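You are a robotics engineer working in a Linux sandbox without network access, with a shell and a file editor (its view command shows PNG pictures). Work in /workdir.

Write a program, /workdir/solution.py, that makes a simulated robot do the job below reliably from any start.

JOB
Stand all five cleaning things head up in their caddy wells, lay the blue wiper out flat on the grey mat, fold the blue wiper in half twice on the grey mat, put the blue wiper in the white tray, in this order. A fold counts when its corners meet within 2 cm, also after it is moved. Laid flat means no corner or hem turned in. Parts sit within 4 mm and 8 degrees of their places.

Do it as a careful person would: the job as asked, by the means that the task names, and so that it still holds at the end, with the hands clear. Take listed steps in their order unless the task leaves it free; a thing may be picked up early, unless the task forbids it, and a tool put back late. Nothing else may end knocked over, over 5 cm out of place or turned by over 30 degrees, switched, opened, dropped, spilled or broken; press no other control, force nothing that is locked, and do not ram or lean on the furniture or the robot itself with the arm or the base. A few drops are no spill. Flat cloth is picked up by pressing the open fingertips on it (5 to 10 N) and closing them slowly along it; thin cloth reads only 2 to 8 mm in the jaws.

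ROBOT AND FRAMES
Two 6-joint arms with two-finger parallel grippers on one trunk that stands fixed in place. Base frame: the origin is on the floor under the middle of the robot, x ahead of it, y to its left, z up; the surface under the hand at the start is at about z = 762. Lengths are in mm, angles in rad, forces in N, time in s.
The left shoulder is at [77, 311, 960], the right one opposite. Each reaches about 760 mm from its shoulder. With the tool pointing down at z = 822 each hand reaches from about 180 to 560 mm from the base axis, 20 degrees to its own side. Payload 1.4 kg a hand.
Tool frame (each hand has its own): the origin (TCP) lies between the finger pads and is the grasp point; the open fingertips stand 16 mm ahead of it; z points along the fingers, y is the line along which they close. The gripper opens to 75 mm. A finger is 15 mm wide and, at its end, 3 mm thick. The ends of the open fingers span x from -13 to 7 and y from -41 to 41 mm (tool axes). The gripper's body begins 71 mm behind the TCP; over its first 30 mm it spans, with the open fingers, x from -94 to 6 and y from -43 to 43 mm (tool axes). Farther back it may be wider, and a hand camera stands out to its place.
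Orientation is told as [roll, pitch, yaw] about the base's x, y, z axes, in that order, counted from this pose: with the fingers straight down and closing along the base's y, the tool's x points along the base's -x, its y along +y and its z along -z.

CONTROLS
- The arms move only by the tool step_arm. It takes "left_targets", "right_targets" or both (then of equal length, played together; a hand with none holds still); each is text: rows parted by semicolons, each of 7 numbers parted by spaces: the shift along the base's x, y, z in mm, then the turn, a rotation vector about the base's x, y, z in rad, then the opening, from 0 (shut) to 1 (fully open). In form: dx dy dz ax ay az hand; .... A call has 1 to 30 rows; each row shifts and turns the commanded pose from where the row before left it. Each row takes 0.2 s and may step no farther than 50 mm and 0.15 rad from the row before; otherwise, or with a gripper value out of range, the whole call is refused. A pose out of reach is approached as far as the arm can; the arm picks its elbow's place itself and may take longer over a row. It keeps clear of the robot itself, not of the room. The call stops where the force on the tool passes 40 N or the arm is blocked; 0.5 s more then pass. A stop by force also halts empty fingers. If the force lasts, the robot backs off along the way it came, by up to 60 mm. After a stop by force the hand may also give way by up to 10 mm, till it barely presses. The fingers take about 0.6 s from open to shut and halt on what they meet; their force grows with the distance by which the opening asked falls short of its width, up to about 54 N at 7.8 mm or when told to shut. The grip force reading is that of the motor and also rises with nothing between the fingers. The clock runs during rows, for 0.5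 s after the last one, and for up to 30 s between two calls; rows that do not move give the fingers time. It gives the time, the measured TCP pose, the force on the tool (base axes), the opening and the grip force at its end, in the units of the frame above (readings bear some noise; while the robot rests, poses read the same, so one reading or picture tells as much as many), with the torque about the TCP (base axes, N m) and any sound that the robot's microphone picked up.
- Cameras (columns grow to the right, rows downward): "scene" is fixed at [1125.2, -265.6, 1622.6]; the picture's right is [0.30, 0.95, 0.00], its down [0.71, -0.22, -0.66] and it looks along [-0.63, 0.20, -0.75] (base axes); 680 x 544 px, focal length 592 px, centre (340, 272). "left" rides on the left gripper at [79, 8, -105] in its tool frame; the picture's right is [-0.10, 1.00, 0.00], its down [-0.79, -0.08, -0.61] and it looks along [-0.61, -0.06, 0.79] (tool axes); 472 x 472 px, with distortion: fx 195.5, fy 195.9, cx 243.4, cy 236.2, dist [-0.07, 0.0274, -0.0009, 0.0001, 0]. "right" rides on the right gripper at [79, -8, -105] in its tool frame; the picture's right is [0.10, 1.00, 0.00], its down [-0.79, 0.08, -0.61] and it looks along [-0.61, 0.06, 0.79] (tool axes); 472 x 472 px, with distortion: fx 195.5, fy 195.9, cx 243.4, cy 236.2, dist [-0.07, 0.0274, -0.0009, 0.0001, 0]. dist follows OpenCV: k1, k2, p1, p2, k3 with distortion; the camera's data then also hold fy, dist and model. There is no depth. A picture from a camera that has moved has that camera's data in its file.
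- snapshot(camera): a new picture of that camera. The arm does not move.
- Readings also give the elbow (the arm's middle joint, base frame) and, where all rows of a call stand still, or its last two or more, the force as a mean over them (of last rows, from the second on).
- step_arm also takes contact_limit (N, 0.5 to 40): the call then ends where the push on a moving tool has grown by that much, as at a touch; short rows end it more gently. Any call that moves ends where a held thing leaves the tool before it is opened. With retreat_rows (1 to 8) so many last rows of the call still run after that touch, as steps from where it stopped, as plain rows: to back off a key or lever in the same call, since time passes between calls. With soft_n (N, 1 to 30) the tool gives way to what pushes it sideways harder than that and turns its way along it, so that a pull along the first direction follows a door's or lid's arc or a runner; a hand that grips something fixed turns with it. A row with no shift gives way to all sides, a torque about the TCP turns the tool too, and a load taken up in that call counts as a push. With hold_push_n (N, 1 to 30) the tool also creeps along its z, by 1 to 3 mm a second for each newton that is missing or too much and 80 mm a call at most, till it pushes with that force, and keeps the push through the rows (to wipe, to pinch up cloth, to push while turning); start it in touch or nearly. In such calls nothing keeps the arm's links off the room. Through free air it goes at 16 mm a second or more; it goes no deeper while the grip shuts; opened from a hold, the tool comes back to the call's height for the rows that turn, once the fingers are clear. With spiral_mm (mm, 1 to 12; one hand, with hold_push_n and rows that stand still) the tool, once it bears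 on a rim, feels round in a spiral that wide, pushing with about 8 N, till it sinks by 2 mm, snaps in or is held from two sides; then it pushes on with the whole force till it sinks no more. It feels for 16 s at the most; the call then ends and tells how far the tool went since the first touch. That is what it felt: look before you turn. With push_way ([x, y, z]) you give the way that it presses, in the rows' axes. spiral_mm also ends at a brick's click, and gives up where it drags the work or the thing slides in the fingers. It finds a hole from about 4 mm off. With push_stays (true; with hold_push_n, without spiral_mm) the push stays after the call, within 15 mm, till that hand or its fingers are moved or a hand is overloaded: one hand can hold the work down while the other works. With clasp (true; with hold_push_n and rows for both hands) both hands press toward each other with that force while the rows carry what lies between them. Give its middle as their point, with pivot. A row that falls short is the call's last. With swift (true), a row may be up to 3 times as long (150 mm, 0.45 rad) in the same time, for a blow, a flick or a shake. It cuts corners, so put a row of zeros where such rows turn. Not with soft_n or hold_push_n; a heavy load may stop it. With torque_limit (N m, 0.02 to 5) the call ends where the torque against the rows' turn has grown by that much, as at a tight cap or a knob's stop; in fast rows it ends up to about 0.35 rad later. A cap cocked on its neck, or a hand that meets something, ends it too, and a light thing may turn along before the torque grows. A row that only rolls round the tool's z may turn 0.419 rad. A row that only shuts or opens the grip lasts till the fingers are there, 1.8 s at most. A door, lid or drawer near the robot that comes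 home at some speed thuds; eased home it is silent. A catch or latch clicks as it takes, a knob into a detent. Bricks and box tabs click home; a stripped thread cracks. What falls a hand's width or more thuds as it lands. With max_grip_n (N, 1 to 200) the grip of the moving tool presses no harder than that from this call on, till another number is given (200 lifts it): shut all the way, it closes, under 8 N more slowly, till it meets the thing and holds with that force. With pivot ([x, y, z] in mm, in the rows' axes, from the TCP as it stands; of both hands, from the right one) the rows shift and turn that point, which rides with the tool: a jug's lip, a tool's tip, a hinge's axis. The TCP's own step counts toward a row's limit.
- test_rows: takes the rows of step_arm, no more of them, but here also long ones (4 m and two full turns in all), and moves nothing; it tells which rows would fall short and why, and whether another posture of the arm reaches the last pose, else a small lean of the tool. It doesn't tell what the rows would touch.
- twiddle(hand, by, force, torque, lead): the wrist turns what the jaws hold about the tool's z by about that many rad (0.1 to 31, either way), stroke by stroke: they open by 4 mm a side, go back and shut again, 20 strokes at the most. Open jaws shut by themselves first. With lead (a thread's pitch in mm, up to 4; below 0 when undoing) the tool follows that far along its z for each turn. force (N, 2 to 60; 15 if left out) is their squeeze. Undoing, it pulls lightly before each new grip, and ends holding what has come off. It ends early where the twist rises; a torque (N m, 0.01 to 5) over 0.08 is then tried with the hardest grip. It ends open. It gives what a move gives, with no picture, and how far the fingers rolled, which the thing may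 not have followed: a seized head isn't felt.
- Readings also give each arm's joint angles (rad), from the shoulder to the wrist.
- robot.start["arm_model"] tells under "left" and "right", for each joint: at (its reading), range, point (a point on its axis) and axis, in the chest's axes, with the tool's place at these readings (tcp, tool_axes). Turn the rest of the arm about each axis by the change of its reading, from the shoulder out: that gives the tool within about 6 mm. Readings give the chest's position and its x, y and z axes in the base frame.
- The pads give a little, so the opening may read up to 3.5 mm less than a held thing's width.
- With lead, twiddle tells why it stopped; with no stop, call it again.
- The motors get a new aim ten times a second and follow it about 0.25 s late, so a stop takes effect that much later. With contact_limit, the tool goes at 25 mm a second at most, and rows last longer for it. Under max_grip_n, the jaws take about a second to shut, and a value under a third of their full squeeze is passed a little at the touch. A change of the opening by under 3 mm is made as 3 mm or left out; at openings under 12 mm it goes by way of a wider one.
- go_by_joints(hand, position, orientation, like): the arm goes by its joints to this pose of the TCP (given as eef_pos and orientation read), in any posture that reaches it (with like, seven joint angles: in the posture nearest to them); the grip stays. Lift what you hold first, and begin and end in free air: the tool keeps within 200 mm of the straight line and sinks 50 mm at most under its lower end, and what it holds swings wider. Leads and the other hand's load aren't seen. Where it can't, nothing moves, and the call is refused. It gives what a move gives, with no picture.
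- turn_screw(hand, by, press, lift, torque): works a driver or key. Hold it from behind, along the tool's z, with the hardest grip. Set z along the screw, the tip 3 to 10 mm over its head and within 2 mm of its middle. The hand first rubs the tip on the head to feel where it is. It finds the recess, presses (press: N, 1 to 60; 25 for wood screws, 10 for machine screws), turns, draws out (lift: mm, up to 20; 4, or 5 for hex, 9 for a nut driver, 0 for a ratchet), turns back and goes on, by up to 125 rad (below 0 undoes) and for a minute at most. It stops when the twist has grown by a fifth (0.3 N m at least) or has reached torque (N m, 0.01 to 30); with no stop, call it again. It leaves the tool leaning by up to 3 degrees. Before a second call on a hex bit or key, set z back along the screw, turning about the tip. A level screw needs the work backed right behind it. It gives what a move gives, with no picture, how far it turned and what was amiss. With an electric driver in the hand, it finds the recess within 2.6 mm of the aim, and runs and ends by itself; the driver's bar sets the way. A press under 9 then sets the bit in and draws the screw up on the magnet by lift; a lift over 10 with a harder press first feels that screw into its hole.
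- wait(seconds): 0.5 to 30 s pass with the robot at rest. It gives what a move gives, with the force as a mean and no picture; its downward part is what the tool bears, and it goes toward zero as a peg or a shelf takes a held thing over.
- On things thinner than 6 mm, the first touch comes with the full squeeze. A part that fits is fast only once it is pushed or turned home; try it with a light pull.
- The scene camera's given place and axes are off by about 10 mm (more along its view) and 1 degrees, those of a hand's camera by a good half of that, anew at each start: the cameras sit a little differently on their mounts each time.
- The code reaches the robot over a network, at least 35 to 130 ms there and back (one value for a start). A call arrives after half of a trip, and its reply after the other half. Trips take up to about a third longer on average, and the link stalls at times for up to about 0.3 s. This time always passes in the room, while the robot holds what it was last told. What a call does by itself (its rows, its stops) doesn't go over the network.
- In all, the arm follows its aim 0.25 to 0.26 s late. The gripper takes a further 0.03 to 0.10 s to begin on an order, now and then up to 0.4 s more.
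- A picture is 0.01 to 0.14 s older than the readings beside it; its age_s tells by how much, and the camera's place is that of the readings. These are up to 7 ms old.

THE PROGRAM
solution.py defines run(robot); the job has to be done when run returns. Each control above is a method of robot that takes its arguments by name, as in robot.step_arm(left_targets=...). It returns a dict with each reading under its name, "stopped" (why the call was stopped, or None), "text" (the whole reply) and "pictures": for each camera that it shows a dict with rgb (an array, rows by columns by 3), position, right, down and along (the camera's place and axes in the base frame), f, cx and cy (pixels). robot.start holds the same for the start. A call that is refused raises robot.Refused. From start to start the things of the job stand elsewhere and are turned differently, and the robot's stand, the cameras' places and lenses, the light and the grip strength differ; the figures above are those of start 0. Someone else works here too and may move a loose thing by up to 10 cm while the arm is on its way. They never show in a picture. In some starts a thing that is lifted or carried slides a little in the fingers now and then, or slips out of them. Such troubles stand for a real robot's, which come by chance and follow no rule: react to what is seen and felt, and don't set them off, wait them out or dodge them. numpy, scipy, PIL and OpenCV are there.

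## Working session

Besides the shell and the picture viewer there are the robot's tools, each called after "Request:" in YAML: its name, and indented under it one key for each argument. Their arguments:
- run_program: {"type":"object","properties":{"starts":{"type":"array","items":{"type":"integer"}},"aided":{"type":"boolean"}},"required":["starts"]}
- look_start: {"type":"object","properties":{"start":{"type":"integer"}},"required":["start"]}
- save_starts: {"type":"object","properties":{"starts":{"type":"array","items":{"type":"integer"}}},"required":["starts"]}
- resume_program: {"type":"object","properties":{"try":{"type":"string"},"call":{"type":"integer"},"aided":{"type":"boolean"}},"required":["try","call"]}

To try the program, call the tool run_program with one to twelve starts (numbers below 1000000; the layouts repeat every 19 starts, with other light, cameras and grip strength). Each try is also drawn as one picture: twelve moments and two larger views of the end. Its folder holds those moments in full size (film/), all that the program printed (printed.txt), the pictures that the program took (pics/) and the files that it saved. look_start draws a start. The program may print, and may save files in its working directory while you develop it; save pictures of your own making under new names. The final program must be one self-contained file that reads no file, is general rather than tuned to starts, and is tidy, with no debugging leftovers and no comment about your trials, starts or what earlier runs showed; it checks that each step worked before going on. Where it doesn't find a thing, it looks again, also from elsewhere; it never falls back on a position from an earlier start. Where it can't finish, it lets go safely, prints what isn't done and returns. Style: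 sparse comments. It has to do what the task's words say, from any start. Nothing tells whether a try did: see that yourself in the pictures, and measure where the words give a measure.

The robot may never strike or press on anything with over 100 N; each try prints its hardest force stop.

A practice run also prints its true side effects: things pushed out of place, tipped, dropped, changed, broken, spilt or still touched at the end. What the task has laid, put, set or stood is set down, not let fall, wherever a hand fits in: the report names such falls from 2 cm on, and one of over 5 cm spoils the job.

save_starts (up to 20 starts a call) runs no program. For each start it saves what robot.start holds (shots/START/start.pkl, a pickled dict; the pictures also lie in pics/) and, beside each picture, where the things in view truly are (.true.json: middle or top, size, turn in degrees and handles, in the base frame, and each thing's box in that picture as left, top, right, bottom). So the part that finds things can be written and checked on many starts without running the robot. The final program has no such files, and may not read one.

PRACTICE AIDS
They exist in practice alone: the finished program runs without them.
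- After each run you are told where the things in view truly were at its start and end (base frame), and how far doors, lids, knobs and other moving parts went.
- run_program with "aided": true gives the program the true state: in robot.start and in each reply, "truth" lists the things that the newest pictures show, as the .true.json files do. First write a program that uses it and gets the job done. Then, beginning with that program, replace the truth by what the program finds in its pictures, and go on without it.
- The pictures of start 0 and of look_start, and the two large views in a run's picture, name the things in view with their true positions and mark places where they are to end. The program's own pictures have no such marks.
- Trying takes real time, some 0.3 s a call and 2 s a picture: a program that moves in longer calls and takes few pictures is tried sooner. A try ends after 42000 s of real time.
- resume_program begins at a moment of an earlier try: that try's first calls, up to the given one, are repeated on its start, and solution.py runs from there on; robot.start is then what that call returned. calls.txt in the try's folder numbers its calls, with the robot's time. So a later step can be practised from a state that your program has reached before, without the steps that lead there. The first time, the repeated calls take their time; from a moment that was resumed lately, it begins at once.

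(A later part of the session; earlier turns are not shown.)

```bash
cd /workdir && sed -n 1,320p src/cloth.py
```

```text
SIDE, HOOK = 294.0, vec(440, -150, MAT_TOP + 480)
PATIENCE = 4200.0
# The fingertips close along `out`; with a share of 1 only the finger on that side travels.
Pinch = namedtuple("Pinch", "point out width share force tilt", defaults=(0.0, 8.5, 0.0))


def upright(yaw):
    return tool_pose((0, 0, 0), yaw)


def yaw_of(T):
    return bearing(level(T[:3, 1])) - np.pi / 2


def easiest(arm, point, width=0, force=3):
    """The pinch that asks the least of the wrist."""
    return Pinch(point, np.cross(Z, unit(level(point - arm.chain.base))), width, 0.0, force)


class Wiper:
    """Handles the blue wiper and lays it out flat."""

    def __init__(self, rig):
        self.rig, self.left, self.right = rig, rig.left, rig.right
        self.mat = rig.mat.pose[:3, 3]
        self.sideways = dict.fromkeys((self.right, self.left), -np.pi / 2)
        self.sheet, self.holds, self.doubled, self.layered, self.way = None, {}, False, False, 0
        self.random, self.doubt, self.curl = np.random.default_rng(0), 0, 0

    def survey(self, z=MAT_TOP):
        self.rig.park()
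        STATE["tag"] = "survey"  #DBG
        return self.glance(z)

    def glance(self, z):
        self.sheet = Sheet(self.rig.look("scene"), [body for name, body in self.rig.solids.items() if name != "tray"], z)
        report(self)  #DBG
        return self.sheet

    def stances(self, arm, pinch, facing, spare=8):
        """Ways for this hand to make the pinch, best first: cost and the poses above, at and after it."""
        found = []
        yaws = bearing(pinch.out) + vec(-1, 1) * np.pi / 2
        for yaw in yaws if facing is None else yaws[np.cos(yaws - facing) > 0]:
            for lean in (0, 0.1, -0.1, 0.2, -0.2, 0.3, -0.3, 0.4, -0.4, 0.5, 0.6, 0.7):
                T = at_tip(pinch.point, rot(pinch.tilt * np.cross(Z, pinch.out)) @ tool_pose((0, 0, 0), yaw, lean, yaw)[:3, :3])
                poses = np.array([shifted(T, 65 * Z), T, shifted(T, -pinch.out * pinch.share * pinch.width / 2)])
                if (arm.reaches(poses, spare / 100).all() and arm.reaches(arm.pushing(T, -pinch.force * Z), (spare - 8) / 300)
                        and room(arm.balls(poses, pinch.width), self.rig.solids.values()).min() > spare):
                    found.append((abs(lean) + 0.1 * abs(arm.joints_for(T)[5]), poses))
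        return sorted(found, key=lambda stance: stance[0])

    def choose(self, pinches, yaws=None, spare=8):
        options = [[(cost, arm, poses) for cost, poses in self.stances(arm, pinch, (yaws or {}).get(arm), spare)] for arm, pinch in pinches.items()]
        holding = [arm.balls([arm.aim]) for arm in self.holds if arm not in pinches]
        for choice in sorted(itertools.product(*options), key=lambda choice: sum(option[0] for option in choice)):
            balls = [arm.balls(poses, 45) for _, arm, poses in choice] + holding
            if len(balls) == 1 or apart(*balls).min() > 2 * spare:
                return {arm: poses for _, arm, poses in choice}
        return None

    def approach(self, aim, arms, yaws):
        """Brings the hands over the places that aim(sheet) names, and corrects these by a look from there."""
        rig, wanted = self.rig, lambda: {arm: pinch for arm, pinch in aim(self.sheet).items() if arm in arms}
        for arm in rig.arms.values():
            if arm not in arms and arm not in self.holds:
                rig.park(arm)
        pinches = wanted()
        poses = self.choose(pinches, yaws) or self.choose(pinches, yaws, 3)
        for _ in range(3):
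            if not poses:
                raise Trouble("the hands can't get at the blue wiper")
            for arm, pinch in pinches.items():
                rig.travel(arm, poses[arm][0], pinch.width / 75)
            STATE["tag"] = "hover"  #DBG
            for arm, pinch in pinches.items():
                self.sheet.refine(rig.learn(arm), pinch.point)
            planned, pinches = pinches, wanted()
            log("refined", [pinches[arm].point - planned[arm].point for arm in pinches])  #DBG
            yaws = {arm: yaw_of(poses[arm][1]) for arm in poses}
            poses = self.choose(pinches, yaws) or self.choose(pinches, yaws, 3)
            if poses and all(norm(pinches[arm].point - planned[arm].point) < 25 for arm in pinches):
                return pinches, poses
        raise Trouble("the blue wiper isn't where it was seen")

    def bedded(self, pinch, attempt):
        """The pinch, tilted so that both fingers bear where the mat's edge runs between them, and varied with each attempt."""
        inner, outer = (int(self.on_mat([pinch.point + way * pinch.width / 2 * pinch.out])) for way in (-1, 1))
        tilt = (inner - outer) * (0.035 + 0.03 * attempt) or (0, 0.04, -0.04)[attempt]
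        return pinch._replace(width=max(pinch.width, 34 + 8 * attempt), force=pinch.force + attempt, tilt=tilt)

    def take(self, aim, yaws=None):
        arms = list(aim(self.sheet))
        for attempt in range(3):
            self.pinch(*self.approach(lambda sheet: {arm: self.bedded(pinch, attempt) for arm, pinch in aim(sheet).items()}, arms, yaws))
            arms = [arm for arm in arms if arm.gap < 0.5]
            if not arms:
                return
            for arm in arms:
                log("NOTE MISSED", arm.side, attempt, self.holds[arm][0].tilt)  #DBG
                del self.holds[arm]
        raise Trouble("the fingers don't get hold of the blue wiper")

    def lower(self, goals, height=12):
        """Comes down to just over the poses; gives how far each hand has to aim aside to get there."""
        above = {arm: shifted(goal, height * Z) for arm, goal in goals.items()}
        self.rig.move(above, 20)
        self.rig.settle(above, 2.0, 2)
        return {arm: level(tip_of(arm.aim) - tip_of(above[arm])) for arm in goals}

    def pinch(self, pinches, poses):
        """Presses the fingertips on the cloth and closes them along it, so that it rises between them."""
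        rig, lags = self.rig, self.lower({arm: poses[arm][1] for arm in poses})
        # Rows without any shift would wait for the fingers.
        pushes = {arm: [shifted(arm.pushing(T, -pinch.force * Z), lags[arm] - k % 2 * 0.2 * Z)
                        for k, T in enumerate([poses[arm][1], *between(*poses[arm][1:], 7)])] for arm, pinch in pinches.items()}
        rig.move({arm: [shifted(poses[arm][1], lags[arm]), pushes[arm][0]] for arm in poses}, 8)
        STATE["tag"] = "pressed"; [log("pressed", arm.side, arm.tip - pinches[arm].point, arm.force) for arm in poses]  #DBG
        for rows in (7, 4, 2):
            closing = {arm: np.linspace(arm.opening, 0, rows + 1)[1:] for arm in poses}
            if rig.play({arm: path[-rows:] for arm, path in pushes.items()}, closing):
                break
        self.holds.update({arm: (pinches[arm], poses[arm][2]) for arm in poses})
        rig.grip({arm: 0.0 for arm in poses}, 3 if any(arm.opening for arm in poses) else 1)
        rig.move({arm: shifted(poses[arm][2], 25 * Z) for arm in poses}, 12)
        STATE["tag"] = "lifted"; [(self.rig.look(arm.side), log("lifted", arm.side, "GAP", arm.gap)) for arm in poses]  #DBG

    def check_holds(self):
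        if any(arm.gap < 0.5 for arm in self.holds):
            raise Trouble("the fingers don't hold the blue wiper")

    def route(self, goals, speed=20, about=None, starts=None):
        return {arm: leaned(arm, path, about) for arm, path in self.rig.plan(goals, speed, starts).items()}

    def carry(self, goals, speed=20, about=None):
        paths = self.route(goals, speed, about)
        if not self.rig.allows(paths, -4):
            raise Trouble("there is no room to carry the blue wiper")
        for _ in range(3):
            finished = self.rig.play(paths)
            self.check_holds()
            if finished:
                return
            if max(norm(arm.force) for arm in paths) > 25:
                break
            done = sum(np.linalg.norm(tip_of(path) - arm.tip, axis=1) for arm, path in paths.items()).argmin()
            paths = {arm: path[done:] for arm, path in paths.items()}
        raise Trouble("the arms were stopped with the blue wiper")

    def first_allowed(self, options, about=None, margin=10):
        """The first of these lists of poses that the arms can follow."""
        for goals in options:
            starts = {arm: poses[0] for arm, poses in goals.items()}
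            if all(self.rig.allows(self.route(goals, speed, about, starts), margin) for speed in (45, 18)):
                return goals
        raise Trouble("there is no room to lay the blue wiper down")

    def unpinch(self):
        """Opens the fingers along the surface, which draws the pleat between them flat again."""
        rig, paths, openings = self.rig, {}, {}
        for arm in self.holds:
            pinch, taken = self.holds[arm]
            out = unit(level(arm.aim[:3, :3] @ taken[:3, :3].T @ pinch.out))
            down = shifted(arm.aim, (pinch.point[2] - tip_of(arm.aim)[2]) * Z)
            paths[arm] = [down] + [arm.pushing(shifted(down, out * pinch.share * pinch.width * k / 16), -4 * Z) for k in (0, 0, *range(9))]
            openings[arm] = np.r_[0, 0, 0, np.linspace(0, pinch.width / 75, 9)]
        if not rig.play(paths, openings) and max(arm.gap for arm in paths) < 15:
            rig.play(paths, openings)
        STATE["tag"] = "opened"; [rig.look(arm.side) for arm in paths]  #DBG
        self.withdraw(*paths)

    def withdraw(self, *arms):
        openings = {arm: np.maximum(arm.opening, (0, 0, 0.3, 0.6)) for arm in arms}
        self.rig.play({arm: leaned(arm, between(arm.aim, shifted(arm.aim, 60 * Z), 4)) for arm in arms}, openings)
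        for arm in arms:
            del self.holds[arm]

    def trail_out(self, arm):
        """Lays the hanging wiper down at full length, which leaves its lowest corner bare."""
        def path(ahead, first, last):
            spots = ((0, first, np.clip(arm.tip[2] - MAT_TOP, 250, 350)), (0, first + 10, 240), (-20, last - 50, 45), (-30, last, 12))
            return {arm: [arm.aim] + [at_tip(self.place(x + ahead, y * arm.sign) + z * Z, upright(0)) for x, y, z in spots]}

        options = itertools.starmap(path, itertools.product((0, 50), (-120, -80, -30, 30), (150, 110, 60)))
        self.carry(self.first_allowed(options, margin=-3), 18)

    def let_go(self):
        """Clears one hand away and leaves the wiper to the other, which lays it down over the mat."""
        rig = self.rig
        first, last = sorted(rig.arms.values(), key=lambda arm: (arm in self.holds, arm.gap > 0.5, -arm.sign))
        for arm in (first, last):
            if arm in self.holds:
                with suppress(Trouble):
                    if arm is last and arm.gap > 0.5 and arm.tip[2] > MAT_TOP + 40:
                        self.trail_out(arm)
                rig.grip({arm: 0.5}, 3)
                del self.holds[arm]
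                with suppress(Trouble):
                    rig.play(self.route({arm: shifted(arm.aim, vec(0, 30 * arm.sign, 50))}, 15))
            with suppress(Trouble):
                rig.park(arm)

    def tighten(self, expected, about):
        """Moves the hands apart until the cloth between them is taut; gives their distance."""
        for _ in range(14):
            way = unit(level(self.left.tip - self.right.tip))
            self.carry({arm: shifted(arm.aim, way * arm.sign * 8) for arm in self.holds}, about=about)
            span = norm(self.left.tip - self.right.tip)
            if norm(tip_of(self.left.aim) - tip_of(self.right.aim)) - span > (14 if span > expected else 26):
                break
        log("span %.0f" % span, self.left.force, self.right.force)  #DBG
        return span

    def along_edge(self, sheet, corner, turn):
        """A pinch on the edge, a little way counter-clockwise from a corner; a narrow, light one takes the top layer alone."""
        along = unit(sheet.ring[(corner.index + 45) % len(sheet.ring)] - corner.point)
        inward = np.cross(Z, along)
        point = sheet.edge_point(corner.point + 75 * along, -inward) + (16 + 18 * abs(turn)) * inward
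        return Pinch(point, rot(turn * Z) @ -along, *((34, 0.0, 6.5) if self.layered else (54,)))

    def anywhere(self, arm):
        """A pinch on the part of the wiper that is nearest to this arm."""
        spots = sorted(0.6 * self.sheet.ring[::15] + 0.4 * self.sheet.middle, key=lambda spot: norm(spot - arm.chain.base))
        for spot in spots:
            pinch = easiest(arm, spot, 40, 7)
            if self.choose({arm: pinch}):
                return {arm: pinch}
        raise Trouble(f"the {arm.side} hand can't get at the blue wiper")

    def hang_up(self):
        """Lifts the wiper high with the right hand, by its edge, so that no corner is crushed."""
        arm, side = self.right, Y + self.layered * X
        tips = sorted(self.sheet.corners, key=lambda corner: 25 * corner.angle - corner.point @ side + self.random.normal(0, self.doubt))
        # The broad sides of the fingers face away from the heap, or they would clamp its folds.
        facing = lambda pinch: {arm: bearing(np.cross(Z, pinch.out))}

        def handy(sheet, point, leeway):
            pinch = lambda turn: self.along_edge(sheet, sheet.corner_near(point), turn)
            able = lambda turn: all(self.choose({arm: pinch(turn + more)}, facing(pinch(turn))) for more in {-leeway, leeway})
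            return next(map(pinch, filter(able, (0, -0.2, 0.2, -0.4, 0.4, -0.6, -0.8))), None)

        tip, first = next(((tip, pinch) for tip in tips if (pinch := handy(self.sheet, tip.point, 0.12))), (None, None))
        judge(self, "drag", tip.point if tip else self.sheet.middle)  #DBG
        if tip:
            self.take(lambda sheet: {arm: handy(sheet, tip.point, 0) or first}, facing(first))
        else:
            nearest = self.anywhere(arm)
            self.take(lambda sheet: nearest)
        halfway = at_tip((arm.tip + HOOK) / 2 + 80 * Z, upright(wrap(yaw_of(arm.aim)) / 2))
        self.carry({arm: [shifted(arm.aim, 100 * Z), halfway, at_tip(HOOK, upright(-0.5))]}, 30)

    def hanging(self, view, centre):
        """The hanging wiper's picture, cast on an upright plane through this point; and that plane's level axis."""
        across = unit(np.cross(centre - view.eye, Z))
        heights, runs = np.arange(MAT_TOP + 40, HOOK[2] - 40, 2.0), np.arange(-130, 131, 2.0)
        grid = level(centre) + heights[:, None, None] * Z + runs[:, None] * across
        labels, count = ndimage.label(view.evidence(grid, "wiper")[0] > 0.5)
        if not count:
            raise Trouble("the hanging wiper isn't in sight")
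        return grid[labels == 1 + np.bincount(labels.ravel())[1:].argmax()], across

    def lowest(self, views, guess):
        """Where the views' rays through the wiper's lowest point meet."""
        rays = []
        for view in views:
            points = self.hanging(view, guess)[0]
            rays.append(unit(points[points[:, 2] < points[:, 2].min() + 5].mean(0) - view.eye))
        asides = [np.eye(3) - np.outer(ray, ray) for ray in rays]
        return np.linalg.solve(sum(asides) + 0.003 * np.eye(3), sum(aside @ view.eye for aside, view in zip(asides, views)) + 0.003 * guess)

    def section(self, views, point):
        """The middle, the length and the heading of the wiper's level section near this point."""
        axes, ends = [], []
        for view in views:
            points, across = self.hanging(view, point)
            runs = (points[np.abs(points[:, 2] - point[2]) < 4] - point) @ across
            if not len(runs):
                raise Trouble("the hanging wiper isn't in sight")
            axes.append(across[:2])
            ends.append((runs.min(), runs.max()))
        middle = np.linalg.lstsq(np.r_[axes, 0.2 * np.eye(2)], np.r_[np.mean(ends, 1), 0, 0], rcond=None)[0]
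        widths = np.ptp(ends, axis=1)
        chords = [(length, way) for length in range(50, 101, 10) for way in np.arange(-2.7, 0.35, 0.1)]
        length, way = min(chords, key=lambda chord: norm(np.hypot(chord[0] * (axes @ heading(chord[1])[:2]), 22) - widths) + abs(chord[0] - 75) / 5)
        log("NOTE section", widths.round(), middle.round(), length, round(way, 1))  #DBG
        return point + vec(*middle, 0), length, way

    def catch(self):
        """Takes the hanging wiper in the left hand, by its edge just above the lowest corner."""
        rig, arm, views, tip = self.rig, self.left, [], HOOK - 300 * Z
        facing = lambda point, way, back: at_tip(point - back * heading(way), tool_pose((0, 0, 0), way, 1.4, way)[:3, :3])
        STATE["tag"] = "air"  #DBG
        for way in (-1.7, -0.5, -1.1):
            rig.travel(arm, facing(vec(*tip[:2], min(tip[2] + 60, HOOK[2] - 190)), way, 125), 1.0)
            rig.wait(0.5)
            views.append(rig.look(arm.side))
            tip = self.lowest(views, tip)
        rig.look("scene"); log("NOTE tip", (tip - HOOK).round(), arm.side, (own_corners(rig) - tip).round().astype(int).tolist())  #DBG
        self.layered = HOOK[2] - tip[2] < 270
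        if HOOK[2] - tip[2] < 255:
            raise Trouble("the blue wiper hangs folded")
        middle, length, way = self.section(views, tip + 48 * Z)
        edge = middle - (length / 2 - 20) * heading(way)
        way = np.clip(way, -1.7, -0.6)
        rig.travel(arm, facing(edge, way, 70))
        rig.settle({arm: facing(edge, way, 70)}, 3, 1)
        rig.move({arm: shifted(arm.aim, 70 * heading(way))}, 14)
        rig.look(arm.side)  #DBG
        rig.grip({arm: 0.0}, 6)
        rig.look("scene"); log("NOTE caught", arm.gap, (own_corners(rig) - arm.tip).round().astype(int).tolist())  #DBG
        if arm.gap > 0.5:
            self.holds[arm] = None
        return arm in self.holds

    def offer(self):
        """Turns the hanging wiper until the left hand catches it."""
        for spin in (-0.5, 0.5, -1.3, 1.3):
            self.carry({self.right: at_tip(HOOK, upright(spin))}, 30)
            if self.catch():
                return
```

```bash
cd /workdir && sed -n 320,620p src/cloth.py
```

```text
                return
            self.rig.play(self.route({self.left: shifted(self.left.aim, -110 * self.left.aim[:3, 2])}))
        raise Trouble("the left hand doesn't catch the blue wiper")

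    def lay(self, way, yaws):
        """Hangs the wiper taut between the hands and draws it down on the mat, going ahead (1) or back (-1)."""
        def poses(spots, span):
            splays = [np.interp(spot[2] - MAT_TOP, (40, 250), (0, 0.25)) for spot in spots]
            return {arm: [at_tip(spot + arm.sign * span / 2 * Y, rot(-arm.sign * splay * X) @ upright(yaws[arm])[:3, :3])
                          for spot, splay in zip(spots, splays)] for arm in yaws}

        span, middle = norm(self.left.tip - self.right.tip), vec(400, self.mat[1] - 15, MAT_TOP)
        rises = (poses([middle + vec(dx, 0, z), middle + 320 * Z], span) for z in (200, 120) for dx in (0, 50, -50))
        rise = self.first_allowed(({arm: [arm.aim, shifted(arm.aim, 50 * Z), *path] for arm, path in rise.items()} for rise in rises), Y, 0)
        self.carry(rise, 25, Y)
        span = self.tighten(SIDE - 82, Y)
        STATE["tag"] = "hang"; self.rig.look("scene")  #DBG
        shifts = ((0, 0), (15, 0), (-15, 0), (0, -15), (30, 0), (-30, 0), (-15, -25), (15, -25), (0, -50))
        steps = lambda drag: ((SIDE + drag, SIDE + 2), (SIDE + drag - 70, SIDE - 26), (drag - 10, 45), (drag - 45, 20), (0, 6))
        lays = self.first_allowed((poses([self.place(dx, dy) + vec(way * (SIDE / 2 - 10 - back), 0, z) for back, z in steps(drag)], span)
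                                   for drag in (100, 80, 60) for dx, dy in shifts), Y, 5)
        self.carry(lays, about=Y)
        STATE["tag"] = "down"; self.rig.look("scene")  #DBG

    def place(self, dx=0, dy=0):
        """Where on the mat the wiper is to lie: within easy reach, and away from the caddy."""
        caddy = self.rig.solids["caddy"]
        crowded = caddy.gap(self.mat + np.outer(np.linspace(-150, 150, 7), X) + vec(0, SIDE / 2, 10)).min() < 110
        return self.mat + vec(np.clip(430 - self.mat[0], -15, 15) + dx, (-28 if crowded else np.clip(-self.mat[1], -12, 12)) + dy, 0)

    def pair(self, first, second):
        """Pinches at two points that close along the line between them."""
        right, left = sorted((first, second), key=lambda point: point[1])
        share = np.clip((norm(left - right) - 165) / 45, 0, 1)
        return {self.right: Pinch(right, unit(right - left), 45, share), self.left: Pinch(left, unit(left - right), 45, share)}

    def at_hem(self, sheet, first, second):
        """Pinches on the edge between two corners, which follow each other counter-clockwise."""
        first, second = (sheet.corner_near(point).point for point in (first, second))
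        along = unit(second - first)
        edges = [sheet.edge_point(point, np.cross(along, Z)) for point in (first + 31 * along, second - 31 * along)]
        return self.pair(*(edge + 11 * np.cross(Z, along) for edge in edges))

    def hems(self):
        """Pairs of corners that may be the ends of a clean hem, the likeliest first."""
        sheet, found = self.sheet, []
        for a, b in itertools.permutations(sheet.corners, 2):
            along, edge = b.point - a.point, sheet.stretch(a.index, b.index)
            bulge = np.cross(edge - a.point, unit(along))[:, 2]
            if 230 < norm(along) < SIDE + 30 and len(edge) * sheet.CELL < 1.5 * norm(along) and abs(unit(along)[1]) > 0.4:
                cost = (abs(norm(along) - SIDE) / 40 + np.abs(np.r_[bulge[:30], bulge[-30:]]).max() / 15 + np.ptp(bulge) / 70
                        + sum(max(0, abs(corner.angle - 1.55) - 0.15) for corner in (a, b)) * 2 + 0.1 * (along[1] < 0) + 0.7 * (along[1] * self.way > 0))
                if self.doubled:
                    # The crease lies nearest, and a true corner has trailed farthest.
                    cost += (sheet.ring[:, 0].max() - max(a.point[0], b.point[0])) / 40 + 0.8 * (along[0] > 30) + 3 * (along[1] < 0)
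                found.append((cost, a.point, b.point))
        return sorted(found, key=lambda hem: hem[0])

    def on_mat(self, points=None, margin=0):
        return (np.abs(apply(inv(self.rig.mat.pose), self.sheet.ring if points is None else points)[:, :2]) < MAT_HALF - margin).all()

    def nearer_first(self, point):
        return sorted(self.rig.arms.values(), key=lambda arm: -arm.sign * point[1])

    def examine(self, corners):
        """Improves the outline round these corners by a close look at each."""
        rig = self.rig
        for corner in sorted(corners, key=lambda corner: -corner[0]):
            arm = self.nearer_first(corner)[0]
            far = corner[0] > self.sheet.middle[0]
            goals = (leaned(arm, at_tip(corner + vec(-20 if far else 75, 0, z), upright(0)))[0] for z in (60, 100, 140))
            goal = next((goal for goal in goals if room(arm.balls([goal], 75), rig.solids.values()).min() > 12), None)
            if goal is not None:
                if apart(arm.balls([goal], 75), rig.other(arm).balls([rig.other(arm).aim])).min() < 60:
                    rig.park(rig.other(arm))
                rig.travel(arm, goal, 1.0)
                STATE["tag"] = "examine"  #DBG
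                self.sheet.refine(rig.learn(arm), corner, 130)

    def stance(self, pinch, arms):
        return next(((arm, stances[0][1]) for arm in arms if (stances := self.stances(arm, pinch, None))), (None, None))

    def iron(self, corner, out, reach):
        """Pins the cloth with one finger, sweeps a turned-up corner outward with the other and presses it down."""
        rig, width, tilt = self.rig, min(75, reach - 6), 0.15
        pinch = Pinch(corner - (reach - width / 2 - 9) * out, out, width, 1 + 18 / width, 4, -tilt)
        arm, poses = self.stance(pinch, self.nearer_first(corner))
        if not arm:
            return
        _, end, begin = poses
        rig.park(rig.other(arm))
        rig.travel(arm, leaned(arm, shifted(begin, 65 * Z))[0], 0.0)
        STATE["tag"] = "hover"; rig.look(arm.side)  #DBG
        lag = self.lower({arm: begin}, 25)[arm]
        swept = shifted(end, width / 2 * tilt * Z)
        flat = at_tip(tip_of(end), rot((tilt + 0.03) * np.cross(Z, out)) @ end[:3, :3])
        pushes = [arm.pushing(T, -pinch.force * Z) for T in [begin, begin, *between(begin, swept, 8), *between(swept, flat, 3), flat, flat]]
        path = np.array([shifted(T, lag) for T in [*between(shifted(begin, 25 * Z), begin, 3), *pushes]])
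        rig.play({arm: leaned(arm, path, Y, 0.02)}, {arm: np.r_[[0] * 4, np.linspace(0, 1, 9), [1] * 5] * width / 75})
        STATE["tag"] = "opened"; rig.look(arm.side); log("ironed", arm.tip - tip_of(flat), arm.force)  #DBG
        rig.play(self.route({arm: shifted(arm.aim, 65 * Z)}, 15))

    def press(self, poses):
        """Sets shut fingers lightly down on the wiper."""
        for arm in poses:
            self.rig.travel(arm, poses[arm][0], 0.0)
        downs = {arm: poses[arm][1] for arm in poses}
        lags = self.lower(downs)
        self.rig.move({arm: [shifted(T, lags[arm]), shifted(arm.pushing(T, -3 * Z), lags[arm])] for arm, T in downs.items()}, 8)

    def smooth(self, done):
        """Strokes two corners apart that lie too near each other, which draws a ripple out; gives their numbers."""
        rig, corners = self.rig, self.sheet.quad()
        spots = corners + 50 * unit(self.sheet.middle - corners)
        lacks = [(SIDE * np.sqrt(2 - (i - j) % 2) - norm(corners[i] - corners[j]), i, j)
                 for i, j in itertools.permutations(range(4), 2) if i // 2 <= j // 2 and {i, j} not in done]
        for lack, i, j in sorted(lacks, reverse=True):
            if lack > 15 and (poses := self.choose({self.right: easiest(self.right, spots[i]), self.left: easiest(self.left, spots[j])})):
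                stroke = min(lack / 2 + 18, 32) * unit(spots[j] - spots[i])
                with suppress(Trouble):
                    downs = {arm: poses[arm][1] for arm in poses}
                    paths = self.route({arm: shifted(T, arm.sign * stroke) for arm, T in downs.items()}, 5, starts=downs)
                    if rig.clearance(paths, 0).min() > 5:
                        rig.park()
                        self.press(poses)
                        STATE["tag"] = "smooth"; before = {arm: arm.tip for arm in poses}  #DBG
                        rig.play({arm: [arm.pushing(T, -4 * Z) for T in path] for arm, path in paths.items()})
                        log("NOTE smooth", i, j, round(lack), [round((arm.tip - before[arm]) @ unit(stroke)) for arm in poses], *[arm.force for arm in poses])  #DBG
                        rig.play(self.route({arm: shifted(arm.pose, 50 * Z) for arm in poses}, 12))
                        return {i, j}
        return None

    def flaws(self):
        """How far the spread wiper is from flat in size and along its hems; how blunt the corners are, which curl and which are turned in."""
        sheet = self.sheet
        corners = lambda: (sheet.misfit(SIDE, SIDE)[2], [sheet.corner_near(corner).angle for corner in sheet.quad()])
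        from_afar = corners()
        self.examine(sheet.quad())
        blunt, angles = np.stack([from_afar, corners()], 1)
        size, stray, _ = sheet.misfit(SIDE, SIDE)
        log("NOTE flaws", round(size), round(stray), *blunt.round(), angles.sum(0), "true", miss_of(self))  #DBG
        # A near corner that stands up looks whole from beyond, but blunt from close by.
        standing = (2 * blunt[1] - blunt[0]) * (1, 0, 0, 1)
        turned = (angles.sum(0) > 4.1) & (blunt.min(0) > 7) | (blunt.min(0) > 13) | (standing > 30)
        if standing.max() > 10:
            self.curl = np.sign(standing[3] - standing[0])
        return size, stray, blunt.max(0), turned | (standing > 8.5) | (blunt.max(0) >= 10) & (blunt.min(0) >= 5), turned

    def across(self, sheet, share):
        """Pinches on the left and right hems, this share of the way from the near corners to the far ones."""
        corners, pinches = sheet.quad(), {}
        for arm, near, far in ((self.right, *corners[:2]), (self.left, *corners[:1:-1])):
            along = unit(far - near)
            out = arm.sign * np.cross(Z, along)
            point = sheet.edge_point(near + share * (far - near), out) - 20 * out
            pinches[arm] = Pinch(point, heading(max(bearing(along), bearing(point - arm.chain.base) - 0.45)), 42)
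        return pinches

    def abreast(self, yaws, spots, span, leans=(0, 0, 0)):
        """Poses with the hands to the left and right of these spots, tilted ahead as they near the level z = 0."""
        def held(arm, spot):
            tilt, lean = np.interp(spot[2], (30, 120), (0.7, 0)), np.interp(spot[2], (8, 40), (leans[arm.sign], leans[0]))
            return at_tip(spot + arm.sign * span / 2 * Y, rot(-tilt * Y) @ tool_pose((0, 0, 0), yaws[arm], lean, -arm.sign * np.pi / 2)[:3, :3])

        return {arm: [held(arm, spot) for spot in spots] for arm in yaws}

    def lay_doubled(self, yaws, drop, ends=None):
        """Draws the hanging wiper taut and lays it down toward the robot, doubled along the line between the hands."""
        def lay(leans, drag, end, aside):
            steps = ((drop + drag, drop + 7), (drop + drag - 80, drop - 21), (drag - 35, 40), (drag - 70, 20), (0, 8))
            spots = np.array([vec(back, 0, z) for back, z in steps])
            if slanting:
                # A corner hangs beyond each hand: the left one is trailed out sideways, the right one is kept off the mat.
                spots += [(0, 20, 0), (0, 20, 0), (0, 20, 25), (0, -5, 15), (0, -40, 3)]
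            spots[0, 1] += aside
            paths = self.abreast(yaws, spots, span, leans)
            paths[self.right] = [shifted(T, slanting * z * Z) for T, z in zip(paths[self.right], (0, 0, 25, 40, 52))]
            return {arm: end @ [*path, shifted(path[-1], vec(0, 45 * arm.sign, 7))] for arm, path in paths.items()}

        def hangs_free(drag, end, aside):
            edge = apply(end, np.array([(drop + drag - back, aside + np.sign(aside) * (SIDE / 2 - back), 20) for back in (0, 30)]))
            return not aside or min(solid.gap(edge).min() for solid in self.rig.solids.values()) > 3

        slanting = yaws is not self.sideways
        about = None if slanting else X
        span = self.tighten(SIDE - 42, about) + 5
        STATE["tag"] = "hang"; self.rig.look("scene")  #DBG
        if ends is None:
            x, y = max(self.mat[0] - 170, 315), min(self.place()[1], self.mat[1] - np.clip(self.mat[1] / 2, -12, 42))
            ends = [pose((x + dx, y + dy, MAT_TOP)) for dx in (0, 15, 30, 50) for dy in (0, 15, -10, 30, -30, 55, -55)]
        # A curled near corner would be tucked under, unless the hem comes down moving away from that side.
        asides = [self.curl * aside for aside in (80, 60, 40) if self.curl and not slanting] + [0]
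        ways = ((drag, end, aside) for aside in asides for drag in (110, 95, 80, 60) for end in ends)
        # How far both hands lean inward in the air, where it makes the layers billow, and the left and the right one at the end.
        leanings = [(0, 0, 0)] if slanting else [(0, 0, 0.3), (0.1, 0.3, 0.3)]
        paths = self.first_allowed((lay(leans, *way) for way in ways if hangs_free(*way) for leans in leanings), about, 4)
        log("NOTE brush", self.curl, (tip_of(paths[self.right][0]) - tip_of(paths[self.right][4])).round(), -paths[self.left][0][1, 2].round(1))  #DBG
        self.carry({arm: path[:-1] for arm, path in paths.items()}, 18, about)
        STATE["tag"] = "down"; self.rig.look("scene")  #DBG

    def slip_off(self, *arms):
        """Draws the fingers sideways off the crease."""
        left = unit(level(self.left.tip - self.right.tip))
        paths = self.route({arm: [arm.aim, shifted(arm.aim, 45 * arm.sign * left + 7 * Z)] for arm in arms}, 8)
        self.rig.play(paths, {arm: max(0.2, arm.opening) for arm in arms})
        self.withdraw(*arms)
        self.doubled, self.way = not self.holds, 0

    def lift_ridge(self, share):
        self.take(lambda sheet: self.across(sheet, share), self.sideways)
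        x, y, _ = (self.left.tip + self.right.tip) / 2
        middle = vec(x, min(y, 45), MAT_TOP + share * SIDE + 10)
        self.carry(self.abreast(self.sideways, [middle], norm(self.left.tip - self.right.tip)), about=X)

    def lay_slanting(self):
        """Doubles the wiper along a line beside its diagonal, which leaves one whole hem bare."""
        left, right = self.left, self.right
        yaws = {right: -1.2, left: -np.pi / 2}
        self.hang_up()
        self.offer()
        self.carry(self.abreast(yaws, [vec(440, self.mat[1] / 2 - 20, MAT_TOP + 290)], norm(left.tip - right.tip) - 20))
        self.lay_doubled(yaws, 243)
        self.rig.grip({right: 0.5}, 4)
        self.slip_off(right, left)

    def lay_square(self, limit):
        """Lays the wiper out by its best hem, if there is one that the hands can get at."""
        log("NOTE hems", [round(float(h[0]), 1) for h in self.hems()[:3]])  #DBG
        yaws = {self.right: 0.0, self.left: 0.0}
        for cost, first, second in self.hems():
            if cost < limit and self.choose(self.at_hem(self.sheet, first, second), yaws):
                judge(self, "hem", first, second)  #DBG
                self.take(lambda sheet: self.at_hem(sheet, first, second), yaws)
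                self.doubled, self.way = False, np.sign(second[1] - first[1])
                self.lay(self.way, yaws)
                self.unpinch()
                return True
        return False

    def tidy(self):
        """Strokes out ripples and irons curled corners; tells whether the wiper then lies flat, and whether a corner stays turned in."""
        stroked, ironed, self.curl = [], False, 0
        while True:
            size, stray, blunt, curled, turned = self.flaws()
            if len(stroked) < 3 and blunt.max() < 27 and (pair := self.smooth(stroked)):
                stroked.append(pair)
            elif curled.any() and size < 24 and not ironed:
                ironed = True
                for corner, depth in zip(self.sheet.quad()[curled], blunt[curled]):
                    with suppress(Trouble):
                        self.iron(corner, unit(corner - self.sheet.middle), np.clip(2 * depth + 15, 52, 81))
            else:
                return size < 18 and stray < 9 and not turned.any() and self.on_mat(), turned.any() and size < 24 and stray < 30
            self.survey()

    def turn_over(self, share):
        """Brings the underside up, so that what was tucked under can be ironed."""
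        self.lift_ridge(share)
        self.lay_doubled(self.sideways, share * SIDE - 15)
        self.slip_off(self.right, self.left)
        self.survey()
        corners = self.sheet.quad()
        self.examine(corners[1:3])
        for k, blunt in zip((1, 2), self.sheet.misfit(SIDE, share * SIDE)[2][1:3]):
            log("NOTE turned", k, round(blunt))  #DBG
            if blunt > 9:
                out = unit(unit(corners[k] - corners[k - 1]) + unit(corners[k] - corners[k + 1]))
                self.iron(corners[k], out, np.clip(2 * blunt + 15, 52, 81))
        self.survey()
        self.lay_square(6)

    def spread(self):
        lays = self.doubt = 0
        for left in range(40, -1, -1):
            late()  #DBG
            try:
                sheet = self.survey()
                checkpoint(self.rig, "spread", doubled=self.doubled, layered=self.layered, stage=0)  #DBG
                flat, turned = self.tidy() if max(sheet.misfit(SIDE, SIDE)[:2]) < 40 else (False, False)
                if flat:
                    return
                if not left or self.rig.reply["t"] > PATIENCE:
                    break
                lays += 1
                shares = [share for share in (0.69, 0.64, 0.57) if turned and self.choose(self.across(self.sheet, share), self.sideways)]
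                if lays < 6 and shares:
                    self.turn_over(shares[0])
                elif lays > 4 or sheet.area < (0.4 if self.doubled else 0.75) * SIDE ** 2 or not self.lay_square(2.6):
                    lays = 0
                    self.lay_slanting()
            except Trouble as trouble:  #DBG
                log("TROUBLE", trouble, why())  #DBG
                """  #DBG
            except Trouble:
                """  #DBG
                self.doubled &= not self.holds
                self.let_go()
            self.doubt = 40
        raise Trouble("the blue wiper could not be laid flat")
```

```bash
cd /workdir && cat src/folds.py src/main.py
```

```text
def blade(tip, course, pitch, gap=0.0, flip=0.0):
    """The hand on its side, pointing along the course, with its lower fingertip at this point; then turned over about x."""
    T = at_tip(vec(*tip), rot(-flip * X) @ tool_pose((0, 0, 0), course - np.pi / 2, np.pi / 2 - pitch, course)[:3, :3])
    return shifted(T, gap / 2 * T[:3, 1])


def frame_at(point, left):
    return pose(point, rot((bearing(left) - np.pi / 2) * Z))


def top_falls_short(view, corners):
    """Whether a shadow on the packet shows the top layer's hem well inside the left edge, or its corner turned in."""
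    frame = frame_at(corners[2], np.cross(Z, corners[2] - corners[3]))
    shade = lambda x, y: np.log(1 + view.sample(view.project(apply(frame, -x[..., None] * X - y[..., None] * Y))).sum(-1))
    runs = np.linspace(12, 118, 40)
    lines = np.array([depth + slope * runs for depth in range(13, 45) for slope in np.linspace(-0.1, 0.1, 15) if depth + 147 * slope > 6])
    line = np.median((shade(runs, lines - 4) + shade(runs, lines + 3)) / 2 - shade(runs, lines), axis=1).max()
    corner = shade(*np.mgrid[3:32, 3:32])
    log("NOTE shadows %.3f %.2f" % (line, np.median(corner) - corner.min()))  #DBG
    return line > 0.03 or np.median(corner) - corner.min() > 0.45


class Folder(Wiper):
    """Folds the blue wiper and puts it away."""

    COURSES = (1.15, 1.3, 1.45, 1.57)

    def __init__(self, rig):
        super().__init__(rig)
        self.stage = 0

    @staticmethod
    def lying_down(tip):
        return [blade(tip + shift, *rest) for shift, *rest in ((8 * Z, 0.35, 0.6), (vec(4, 0, 6), 0.45, 0.55, 66))]

    @staticmethod
    def furrow(far_right, course):
        """The lower finger's way along under the strip's right end."""
        spots = (((-130, 20, 4), 0.8, 0.52), ((-129, 18, 3), course, 0.44), ((-63, 18, 3), course, 0.44), ((-60, 25, 4), course, 0.44))
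        return [far_right @ blade(*spot, 66) for spot in spots]

    def fold_once(self):
        """Lays the wiper down doubled, with the crease toward the robot; the right hand's lower finger stays under it."""
        rig, arm = self.rig, self.right
        corners = np.array([(x, y, 0) for x in (-15, 137) for y in (-149, 149)])
        places = itertools.product(self.COURSES[:3], (0.1, 0.2, 0), (15, 25, 5, -5, -20), (375, 350, 400))
        ends = ((course, pose((x, self.mat[1] + dy, MAT_TOP), rot(turn * Z))) for course, turn, dy, x in places)
        ends = [end for course, end in ends if self.on_mat(apply(end, corners), 10)
                and rig.allows({arm: end @ (self.lying_down(-128 * Y) + self.furrow(pose((140, -158, 0)), course))}, 4, gap=66)]
        self.lift_ridge(0.507)
        self.lay_doubled(self.sideways, SIDE / 2 - 14, ends)
        frame = frame_at(vec(*tip_of(arm.aim)[:2], MAT_TOP), self.left.tip - arm.tip)
        self.slip_off(self.left)
        rig.park(self.left)
        shut, opened = frame @ self.lying_down(0 * Y)
        rig.move({arm: shut}, 10)
        rig.play({arm: between(shut, opened, 8)}, {arm: np.linspace(0, 66 / 75, 9)[1:]})
        STATE["tag"] = "half"; rig.look("right")  #DBG
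        sheet = self.glance(MAT_TOP + 2)
        expected = (np.abs(apply(inv(frame), sheet.GRID)[..., :2] - (62, 127)) < (SIDE / 4, SIDE / 2)).all(-1)
        sheet.blue[expected & ~sheet.shown] = 1
        sheet.trace()
        size, _, blunt = sheet.misfit(SIDE, SIDE / 2)
        pairs(self, 1); log("NOTE misfit", round(size), round(_), blunt.round(), self.on_mat(), (arm.tip - self.mat * Y).round(), round(bearing(frame[:3, 0]), 2))  #DBG
        if size > 25 or blunt[1:].max() > 18 or not self.on_mat(margin=-12):
            raise Trouble("the first fold came out askew")

    def slide(self, poses, lag=0 * Z):
        """Feels for the mat with the lower finger and slides it along there."""
        rig, arm = self.rig, self.right
        self.holds[arm] = None
        for _ in range(4):
            rig.move({arm: shifted(arm.pushing(poses[0], -1.2 * Z), lag)}, 7)
            sunk = MAT_TOP + 3 + lag[2] - arm.tip[2]
            if sunk < 1.5:
                break
            lag = lag - min(sunk, 6) * Z
        if not rig.move({arm: [shifted(arm.pushing(T, -1.2 * Z), lag) for T in poses[1:]]}, 7):
            raise Trouble("the finger doesn't get under the blue wiper")
        STATE["tag"] = "under"; log("NOTE under", arm.tip - tip_of(poses[-1]), arm.force, lag)  #DBG

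    def clamp(self, T):
        """Shuts the hand on what lies on its lower finger."""
        rig, arm = self.rig, self.right
        shut = shifted(T, 15 * Z - arm.opening * 75 / 2 * T[:3, 1])
        shut = at_tip(tip_of(shut), shut[:3, :3] @ rot(0.05 * X))
        rig.play({arm: between(arm.aim, shut, 7)}, {arm: np.linspace(arm.opening, 0, 8)[1:]})
        rig.grip({arm: 0.0})
        STATE["tag"] = "shut"; rig.look("right"); log("NOTE clamp", arm.gap)  #DBG
        self.check_holds()

    def plough(self):
        """Slides the lower finger from the crease to beyond the middle of the strip's right end, and clamps it there."""
        rig, arm = self.rig, self.right
        _, far_right, far_left, _ = self.sheet.quad()
        frame = frame_at(far_right, far_left - far_right)
        course = max(self.COURSES, key=lambda course: min(5, rig.clearance({arm: self.furrow(frame, course)}, 66).min()))
        hem = lambda sheet: sheet.edge_point(apply(frame, 25 * Y), frame[:3, 0]) @ frame[:3, 0]
        poses, before = self.furrow(frame, course), hem(self.sheet)
        try:
            if pin := self.choose({self.left: easiest(self.left, apply(frame, vec(-70, 140, 3)))}):
                self.press(pin)
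            self.slide(poses)
            rig.look("right")  #DBG
        finally:
            rig.park(self.left)
        STATE["tag"] = "end"  #DBG
        pushed = np.clip(hem(self.glance(MAT_TOP + 2)) - before, 0, 30)
        log("NOTE pushed", bool(pin), round(hem(self.sheet) - before, 1))  #DBG
        self.clamp(poses[-1])
        return frame @ pose(pushed * vec(1, 0.45, 0)), course

    def trailing(self, left):
        """The frame of the two corners at the strip's trailing end, going by its crease."""
        sheet = self.glance(MAT_TOP + 2)
        sheet.clear((sheet.GRID - self.right.tip) @ left < 100)
        STATE["tag"] = "drawn"  #DBG
        sheet.refine(self.close_view(self.left, sheet.middle + 30 * left), sheet.middle + 30 * left, 160)
        self.rig.park(self.left)
        near_right, _, far_left, near_left = sheet.quad()
        frame = frame_at(near_left, near_left - near_right) @ pose(146 * X)
        pairs(self, "drawn"); LOG[-1]["frame"] = frame; log("NOTE trailing", apply(inv(frame), far_left).round(), sheet.misfit(SIDE, SIDE)[2].round())  #DBG
        seen = apply(inv(frame), far_left)
        if norm(seen) > 14 or np.linalg.norm(sheet.ring - far_left, axis=1).min() > 16:
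            raise Trouble("the first fold came out askew")
        # Where even the outer corner falls short, the other one falls shorter.
        return frame @ pose(np.clip(seen * (2, 0.7, 0), (-9, 0, 0), (0, 5, 0)))

    def fold_again(self):
        """Clamps the strip's right end, draws the strip within reach and turns the end over like a page."""
        rig, arm = self.rig, self.right
        frame, course = self.plough()
        x, depth, _ = apply(inv(frame), arm.tip)
        if x < -80:
            raise Trouble("the finger doesn't get under the blue wiper")
        turn = ((-252, 42, 0.6), (-219, 58, 1.2), (-174, 62, 1.55), (-124, 62, 1.55), (-66, 50, 1.3), (-3 - depth, 22, 1.1))
        arc = lambda frame: [frame @ blade((x, y, z), course, 0.47, 0, flip) for y, z, flip in turn]
        back = next((back for back in range(0, 170, 10) if arm.reaches(arc(frame @ pose((SIDE - 28 - back) * Y))[-3:], 0).all()), 170)
        log("NOTE course", course, "back", back, "x", round(x), round(depth)); LOG[-1]["clamp"] = (x, depth)  #DBG
        if back:
            self.carry({arm: [frame @ blade((x, y, 36), course, 0.47) for y in (25, 30 - back)]}, 14)
        frame = self.trailing(frame[:3, 1])
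        self.carry({arm: arc(frame)}, 15)
        rig.settle({arm: arc(frame)[-1]}, 2, 2)
        STATE["tag"] = "arc"; rig.look("scene"); log("NOTE arc", apply(inv(frame), arm.tip))  #DBG
        rig.play({arm: leaned(arm, between(arm.aim, shifted(arm.aim, 30 * frame[:3, 1] + 12 * Z), 5))}, {arm: np.linspace(0.15, 0.7, 5)})
        self.withdraw(arm)
        neat = self.folded()
        log("NOTE quad", apply(inv(frame), self.sheet.quad())[:, :2].round().astype(int).tolist())  #DBG
        if not (neat and self.on_mat(margin=-12)) or np.abs(apply(inv(frame), self.sheet.quad()[2]) - 1.5 * Y).max() > 11:
            raise Trouble("the second fold came out askew")

    def close_view(self, arm, point):
        rig, way = self.rig, bearing(point - arm.chain.base)
        poses = (tool_pose(point, way / 2, lean, way) @ pose((-30, 0, -distance)) for distance in (110, 160, 210) for lean in np.arange(0, 1.1, 0.05))
        goal = next((T for T in poses if rig.allows({arm: [T]}, 30 if self.holds else 15, gap=75)), None)
        if goal is None:
            return rig.look("scene")
        rig.travel(arm, goal, 1.0)
        rig.wait(0.5)
        return rig.learn(arm)

    def folded(self, z=MAT_TOP + 4):
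        sheet = self.survey(z)
        STATE["tag"] = "packet"  #DBG
        view = self.close_view(self.right, sheet.middle)
        sheet.refine(view, sheet.middle, 150)
        size, stray, blunt = sheet.misfit(SIDE / 2, SIDE / 2)
        pairs(self, 2); log("NOTE misfit", round(size), round(stray), blunt.round(), self.on_mat())  #DBG
        return size < 17 and stray < 14 and (blunt < (18, 18, 10.5, 18)).all() and not top_falls_short(view, sheet.quad() + (z + 1.5 - MAT_TOP) * Z)

    def scoop(self, wanted):
        """Clamps all four layers of the packet at its second crease, with the hand as near to this course as there is room."""
        rig, arm = self.rig, self.right
        near_right, far_right, far_left, near_left = self.sheet.quad()
        frame = frame_at((near_right + far_right) / 2, far_left + near_left - far_right - near_right)
        way = lambda course: [frame @ blade(((depth - 44) / np.tan(max(course, 1.15)), depth, 2), course, 0.39, 66) for depth in (-20, -10, 47)]
        courses = sorted((0.85, 1.0, *self.COURSES), key=lambda course: abs(course - wanted))
        course = next((course for course in courses if rig.allows({arm: way(course)}, 3, gap=66)), None)
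        if course is None:
            raise Trouble("there is no room to take the folded wiper")
        rig.travel(arm, shifted(way(course)[0], 50 * Z), 66 / 75)
        self.slide(way(course), self.lower({arm: way(course)[0]})[arm])
        rig.look("right")  #DBG
        self.clamp(way(course)[-1])
        return frame[:3, 1], course

    def put_away(self):
        """Trails the packet low, crease first, over the tray's rim and draws the finger out from under it."""
        rig, arm = self.rig, self.right
        rig.park()
        tray = locate_tray(rig)
        tray = pose(vec(*tray[:2, 3], TABLE + 4), rot(wrap(4 * bearing(tray[:3, 0])) / 4 * Z))
        held = lambda frame, spot, course, flip=0.5: frame @ blade(spot, course, 0, 0, flip)
        # The hand turns the packet so that its open edges trail, as far as the wrist allows.
        turned = lambda frame, spots, most: next((c for c in np.arange(most, 0.6, -0.05) if arm.reaches([held(frame, spot, c) for spot in spots]).all()), 0.6)
        final = turned(tray, ((0, 185, 30), (0, -50, 30)), 1.25)
        left, course = self.scoop(final - 0.05)
        start, gate, final = vec(*arm.tip[:2], MAT_TOP), apply(tray, 185 * Y), min(final, course + 0.1)
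        spots = [start + share * level(gate - start) + 35 * Z for share in (0.3, 0.65)]
        self.carry({arm: [held(frame_at(start, left), (0, -15, 35), course),
                          *(held(np.eye(4), spot, turned(np.eye(4), [spot], course + bearing(start - gate) - np.pi / 2)) for spot in spots),
                          held(tray, (0, 185, 40), final), held(tray, (0, 135, 42), final)]}, 16)
        STATE["tag"] = "gate"; rig.look("scene")  #DBG
        self.carry({arm: [held(tray, (0, 90, 42), final), held(tray, (0, 45, 38), final)]}, 16)
        ring = apply(inv(tray), self.glance(TABLE + 27).ring)
        tip = apply(inv(tray), arm.tip)
        x = np.clip(tip[0] - (ring[:, 0].min() + ring[:, 0].max()) / 2, -25, 25)
        y = np.clip(tip[1] - ring[:, 1].max() + max(72, np.ptp(ring[:, 1]) / 2), -62, 0)
        log("NOTE over rim", tip.round(), ring[:, :2].min(0), ring[:, :2].max(0), round(x), round(y), course, round(final, 2))  #DBG
        ways = ({arm: [held(tray, (x, y, 22), final, flip), held(tray, (x - 25, y - 55, 46), final, flip)]} for flip in (0.5, 0.65, 0.8, 0.95))
        down, out = self.first_allowed(ways, margin=6)[arm]
        self.carry({arm: down}, 14)
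        STATE["tag"] = "down"; rig.look("scene")  #DBG
        rig.play({arm: leaned(arm, between(down, out, 8))}, {arm: 0.35})
        self.withdraw(arm)
        if not (self.folded(TABLE + 8) and self.in_tray()):
            raise Trouble("the blue wiper doesn't lie folded in the tray")

    def in_tray(self):
        ring = apply(inv(self.rig.solids["tray"].pose), self.sheet.ring)[:, :2]
        log("NOTE in tray", ring.min(0), ring.max(0))  #DBG
        return np.abs(ring).max() < 118

    def finish(self):
        """Goes through the stages, and begins anew where the folds have come apart."""
        stages, setbacks, again = (self.spread, self.fold_once, self.fold_again, self.put_away), 0, False
        if self.stage == 2: self.glance(MAT_TOP + 2); self.holds[self.right] = None  #DBG
        elif self.stage == 3: self.folded()  #DBG
        elif self.stage: self.survey()  #DBG
        while self.stage < len(stages):
            checkpoint(self.rig, "stage%d" % self.stage, stage=self.stage, layered=self.layered)  #DBG
            try:
                stages[self.stage]()
                self.stage += 1
            except Trouble as trouble:  #DBG
                log("TROUBLE SETBACK", trouble, why())  #DBG
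                """  #DBG
            except Trouble:
                """  #DBG
                self.let_go()
                setbacks += 1
                if setbacks > 10 or not self.stage:
                    raise
                worth_a_look, again = self.stage == 3 and not again, False
                with suppress(Trouble):
                    again = worth_a_look and self.folded()
                if not again:
                    self.stage, self.layered, self.doubled = 0, self.stage > 1, self.stage == 1
                elif self.in_tray():
                    self.stage += 1
def prepare(rig):
    """Finds the mat and the tray, and measures both arms against the mat."""
    if not rig.find_mat():
        rig.park()
        if not rig.find_mat():
            raise Trouble("the grey mat isn't in sight")
    rig.park(rig.left)
    for arm in (rig.right, rig.left):
        rig.calibrate(arm)
        e = arm.error; log(arm.side, len(arm.sightings), len(arm.tips), np.degrees(e[:6]), e[6:9], np.degrees(e[9:12]), e[12:15], np.degrees(e[15:18]))  #DBG
        rig.park(arm)
    locate_tray(rig)
    checkpoint(rig, "cal")  #DBG


def work(rig, undone):
    """Does the job, striking each step off the list once the pictures show it done."""
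    if not RESUME: prepare(rig)  #DBG
    if "stage" not in STATE.get("more", {}): left = Stower(rig).stow_all(); log("LEFT", left); seats(rig)  #DBG
    else: left = []  #DBG
    """  #DBG
    prepare(rig)
    left = Stower(rig).stow_all()
    """  #DBG
    if left:
        raise Trouble("not in the caddy: " + ", ".join(left))
    del undone[0]
    folder = Folder(rig)
    folder.__dict__.update(STATE.get("more", {}))  #DBG
    try:
        folder.finish()
        while log("NOTE DONE") or rig.reply["t"] < CYCLE: folder.stage, folder.layered = 0, True; folder.finish()  #DBG
    finally:
        del undone[:folder.stage]


def run(robot):
    undone = ["standing the cleaning things in their wells", "laying the blue wiper out flat", "the first fold",
              "the second fold", "putting the blue wiper in the tray"]
    rig, STATE["more"] = restore(robot) if RESUME else (Rig(Spy(robot)), {})  #DBG
    """  #DBG
    rig = Rig(robot)
    """  #DBG
    try:
        work(rig, undone)
    except (Trouble, robot.Refused) as trouble:
        print(f"Stopped: {trouble}.")
        log("TROUBLE END", trouble, why())  #DBG
        with suppress(Trouble, robot.Refused):
            rig.park()
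    except Late: log("TROUBLE LATE")  #DBG
    except Exception: import traceback; log(traceback.format_exc()[-700:]); print("EXCEPTION")  #DBG
    log("NOTE END", len(undone)); dump(rig)  #DBG
    print("Not done: " + "; ".join(undone) + "." if undone else "The job is done.")
```

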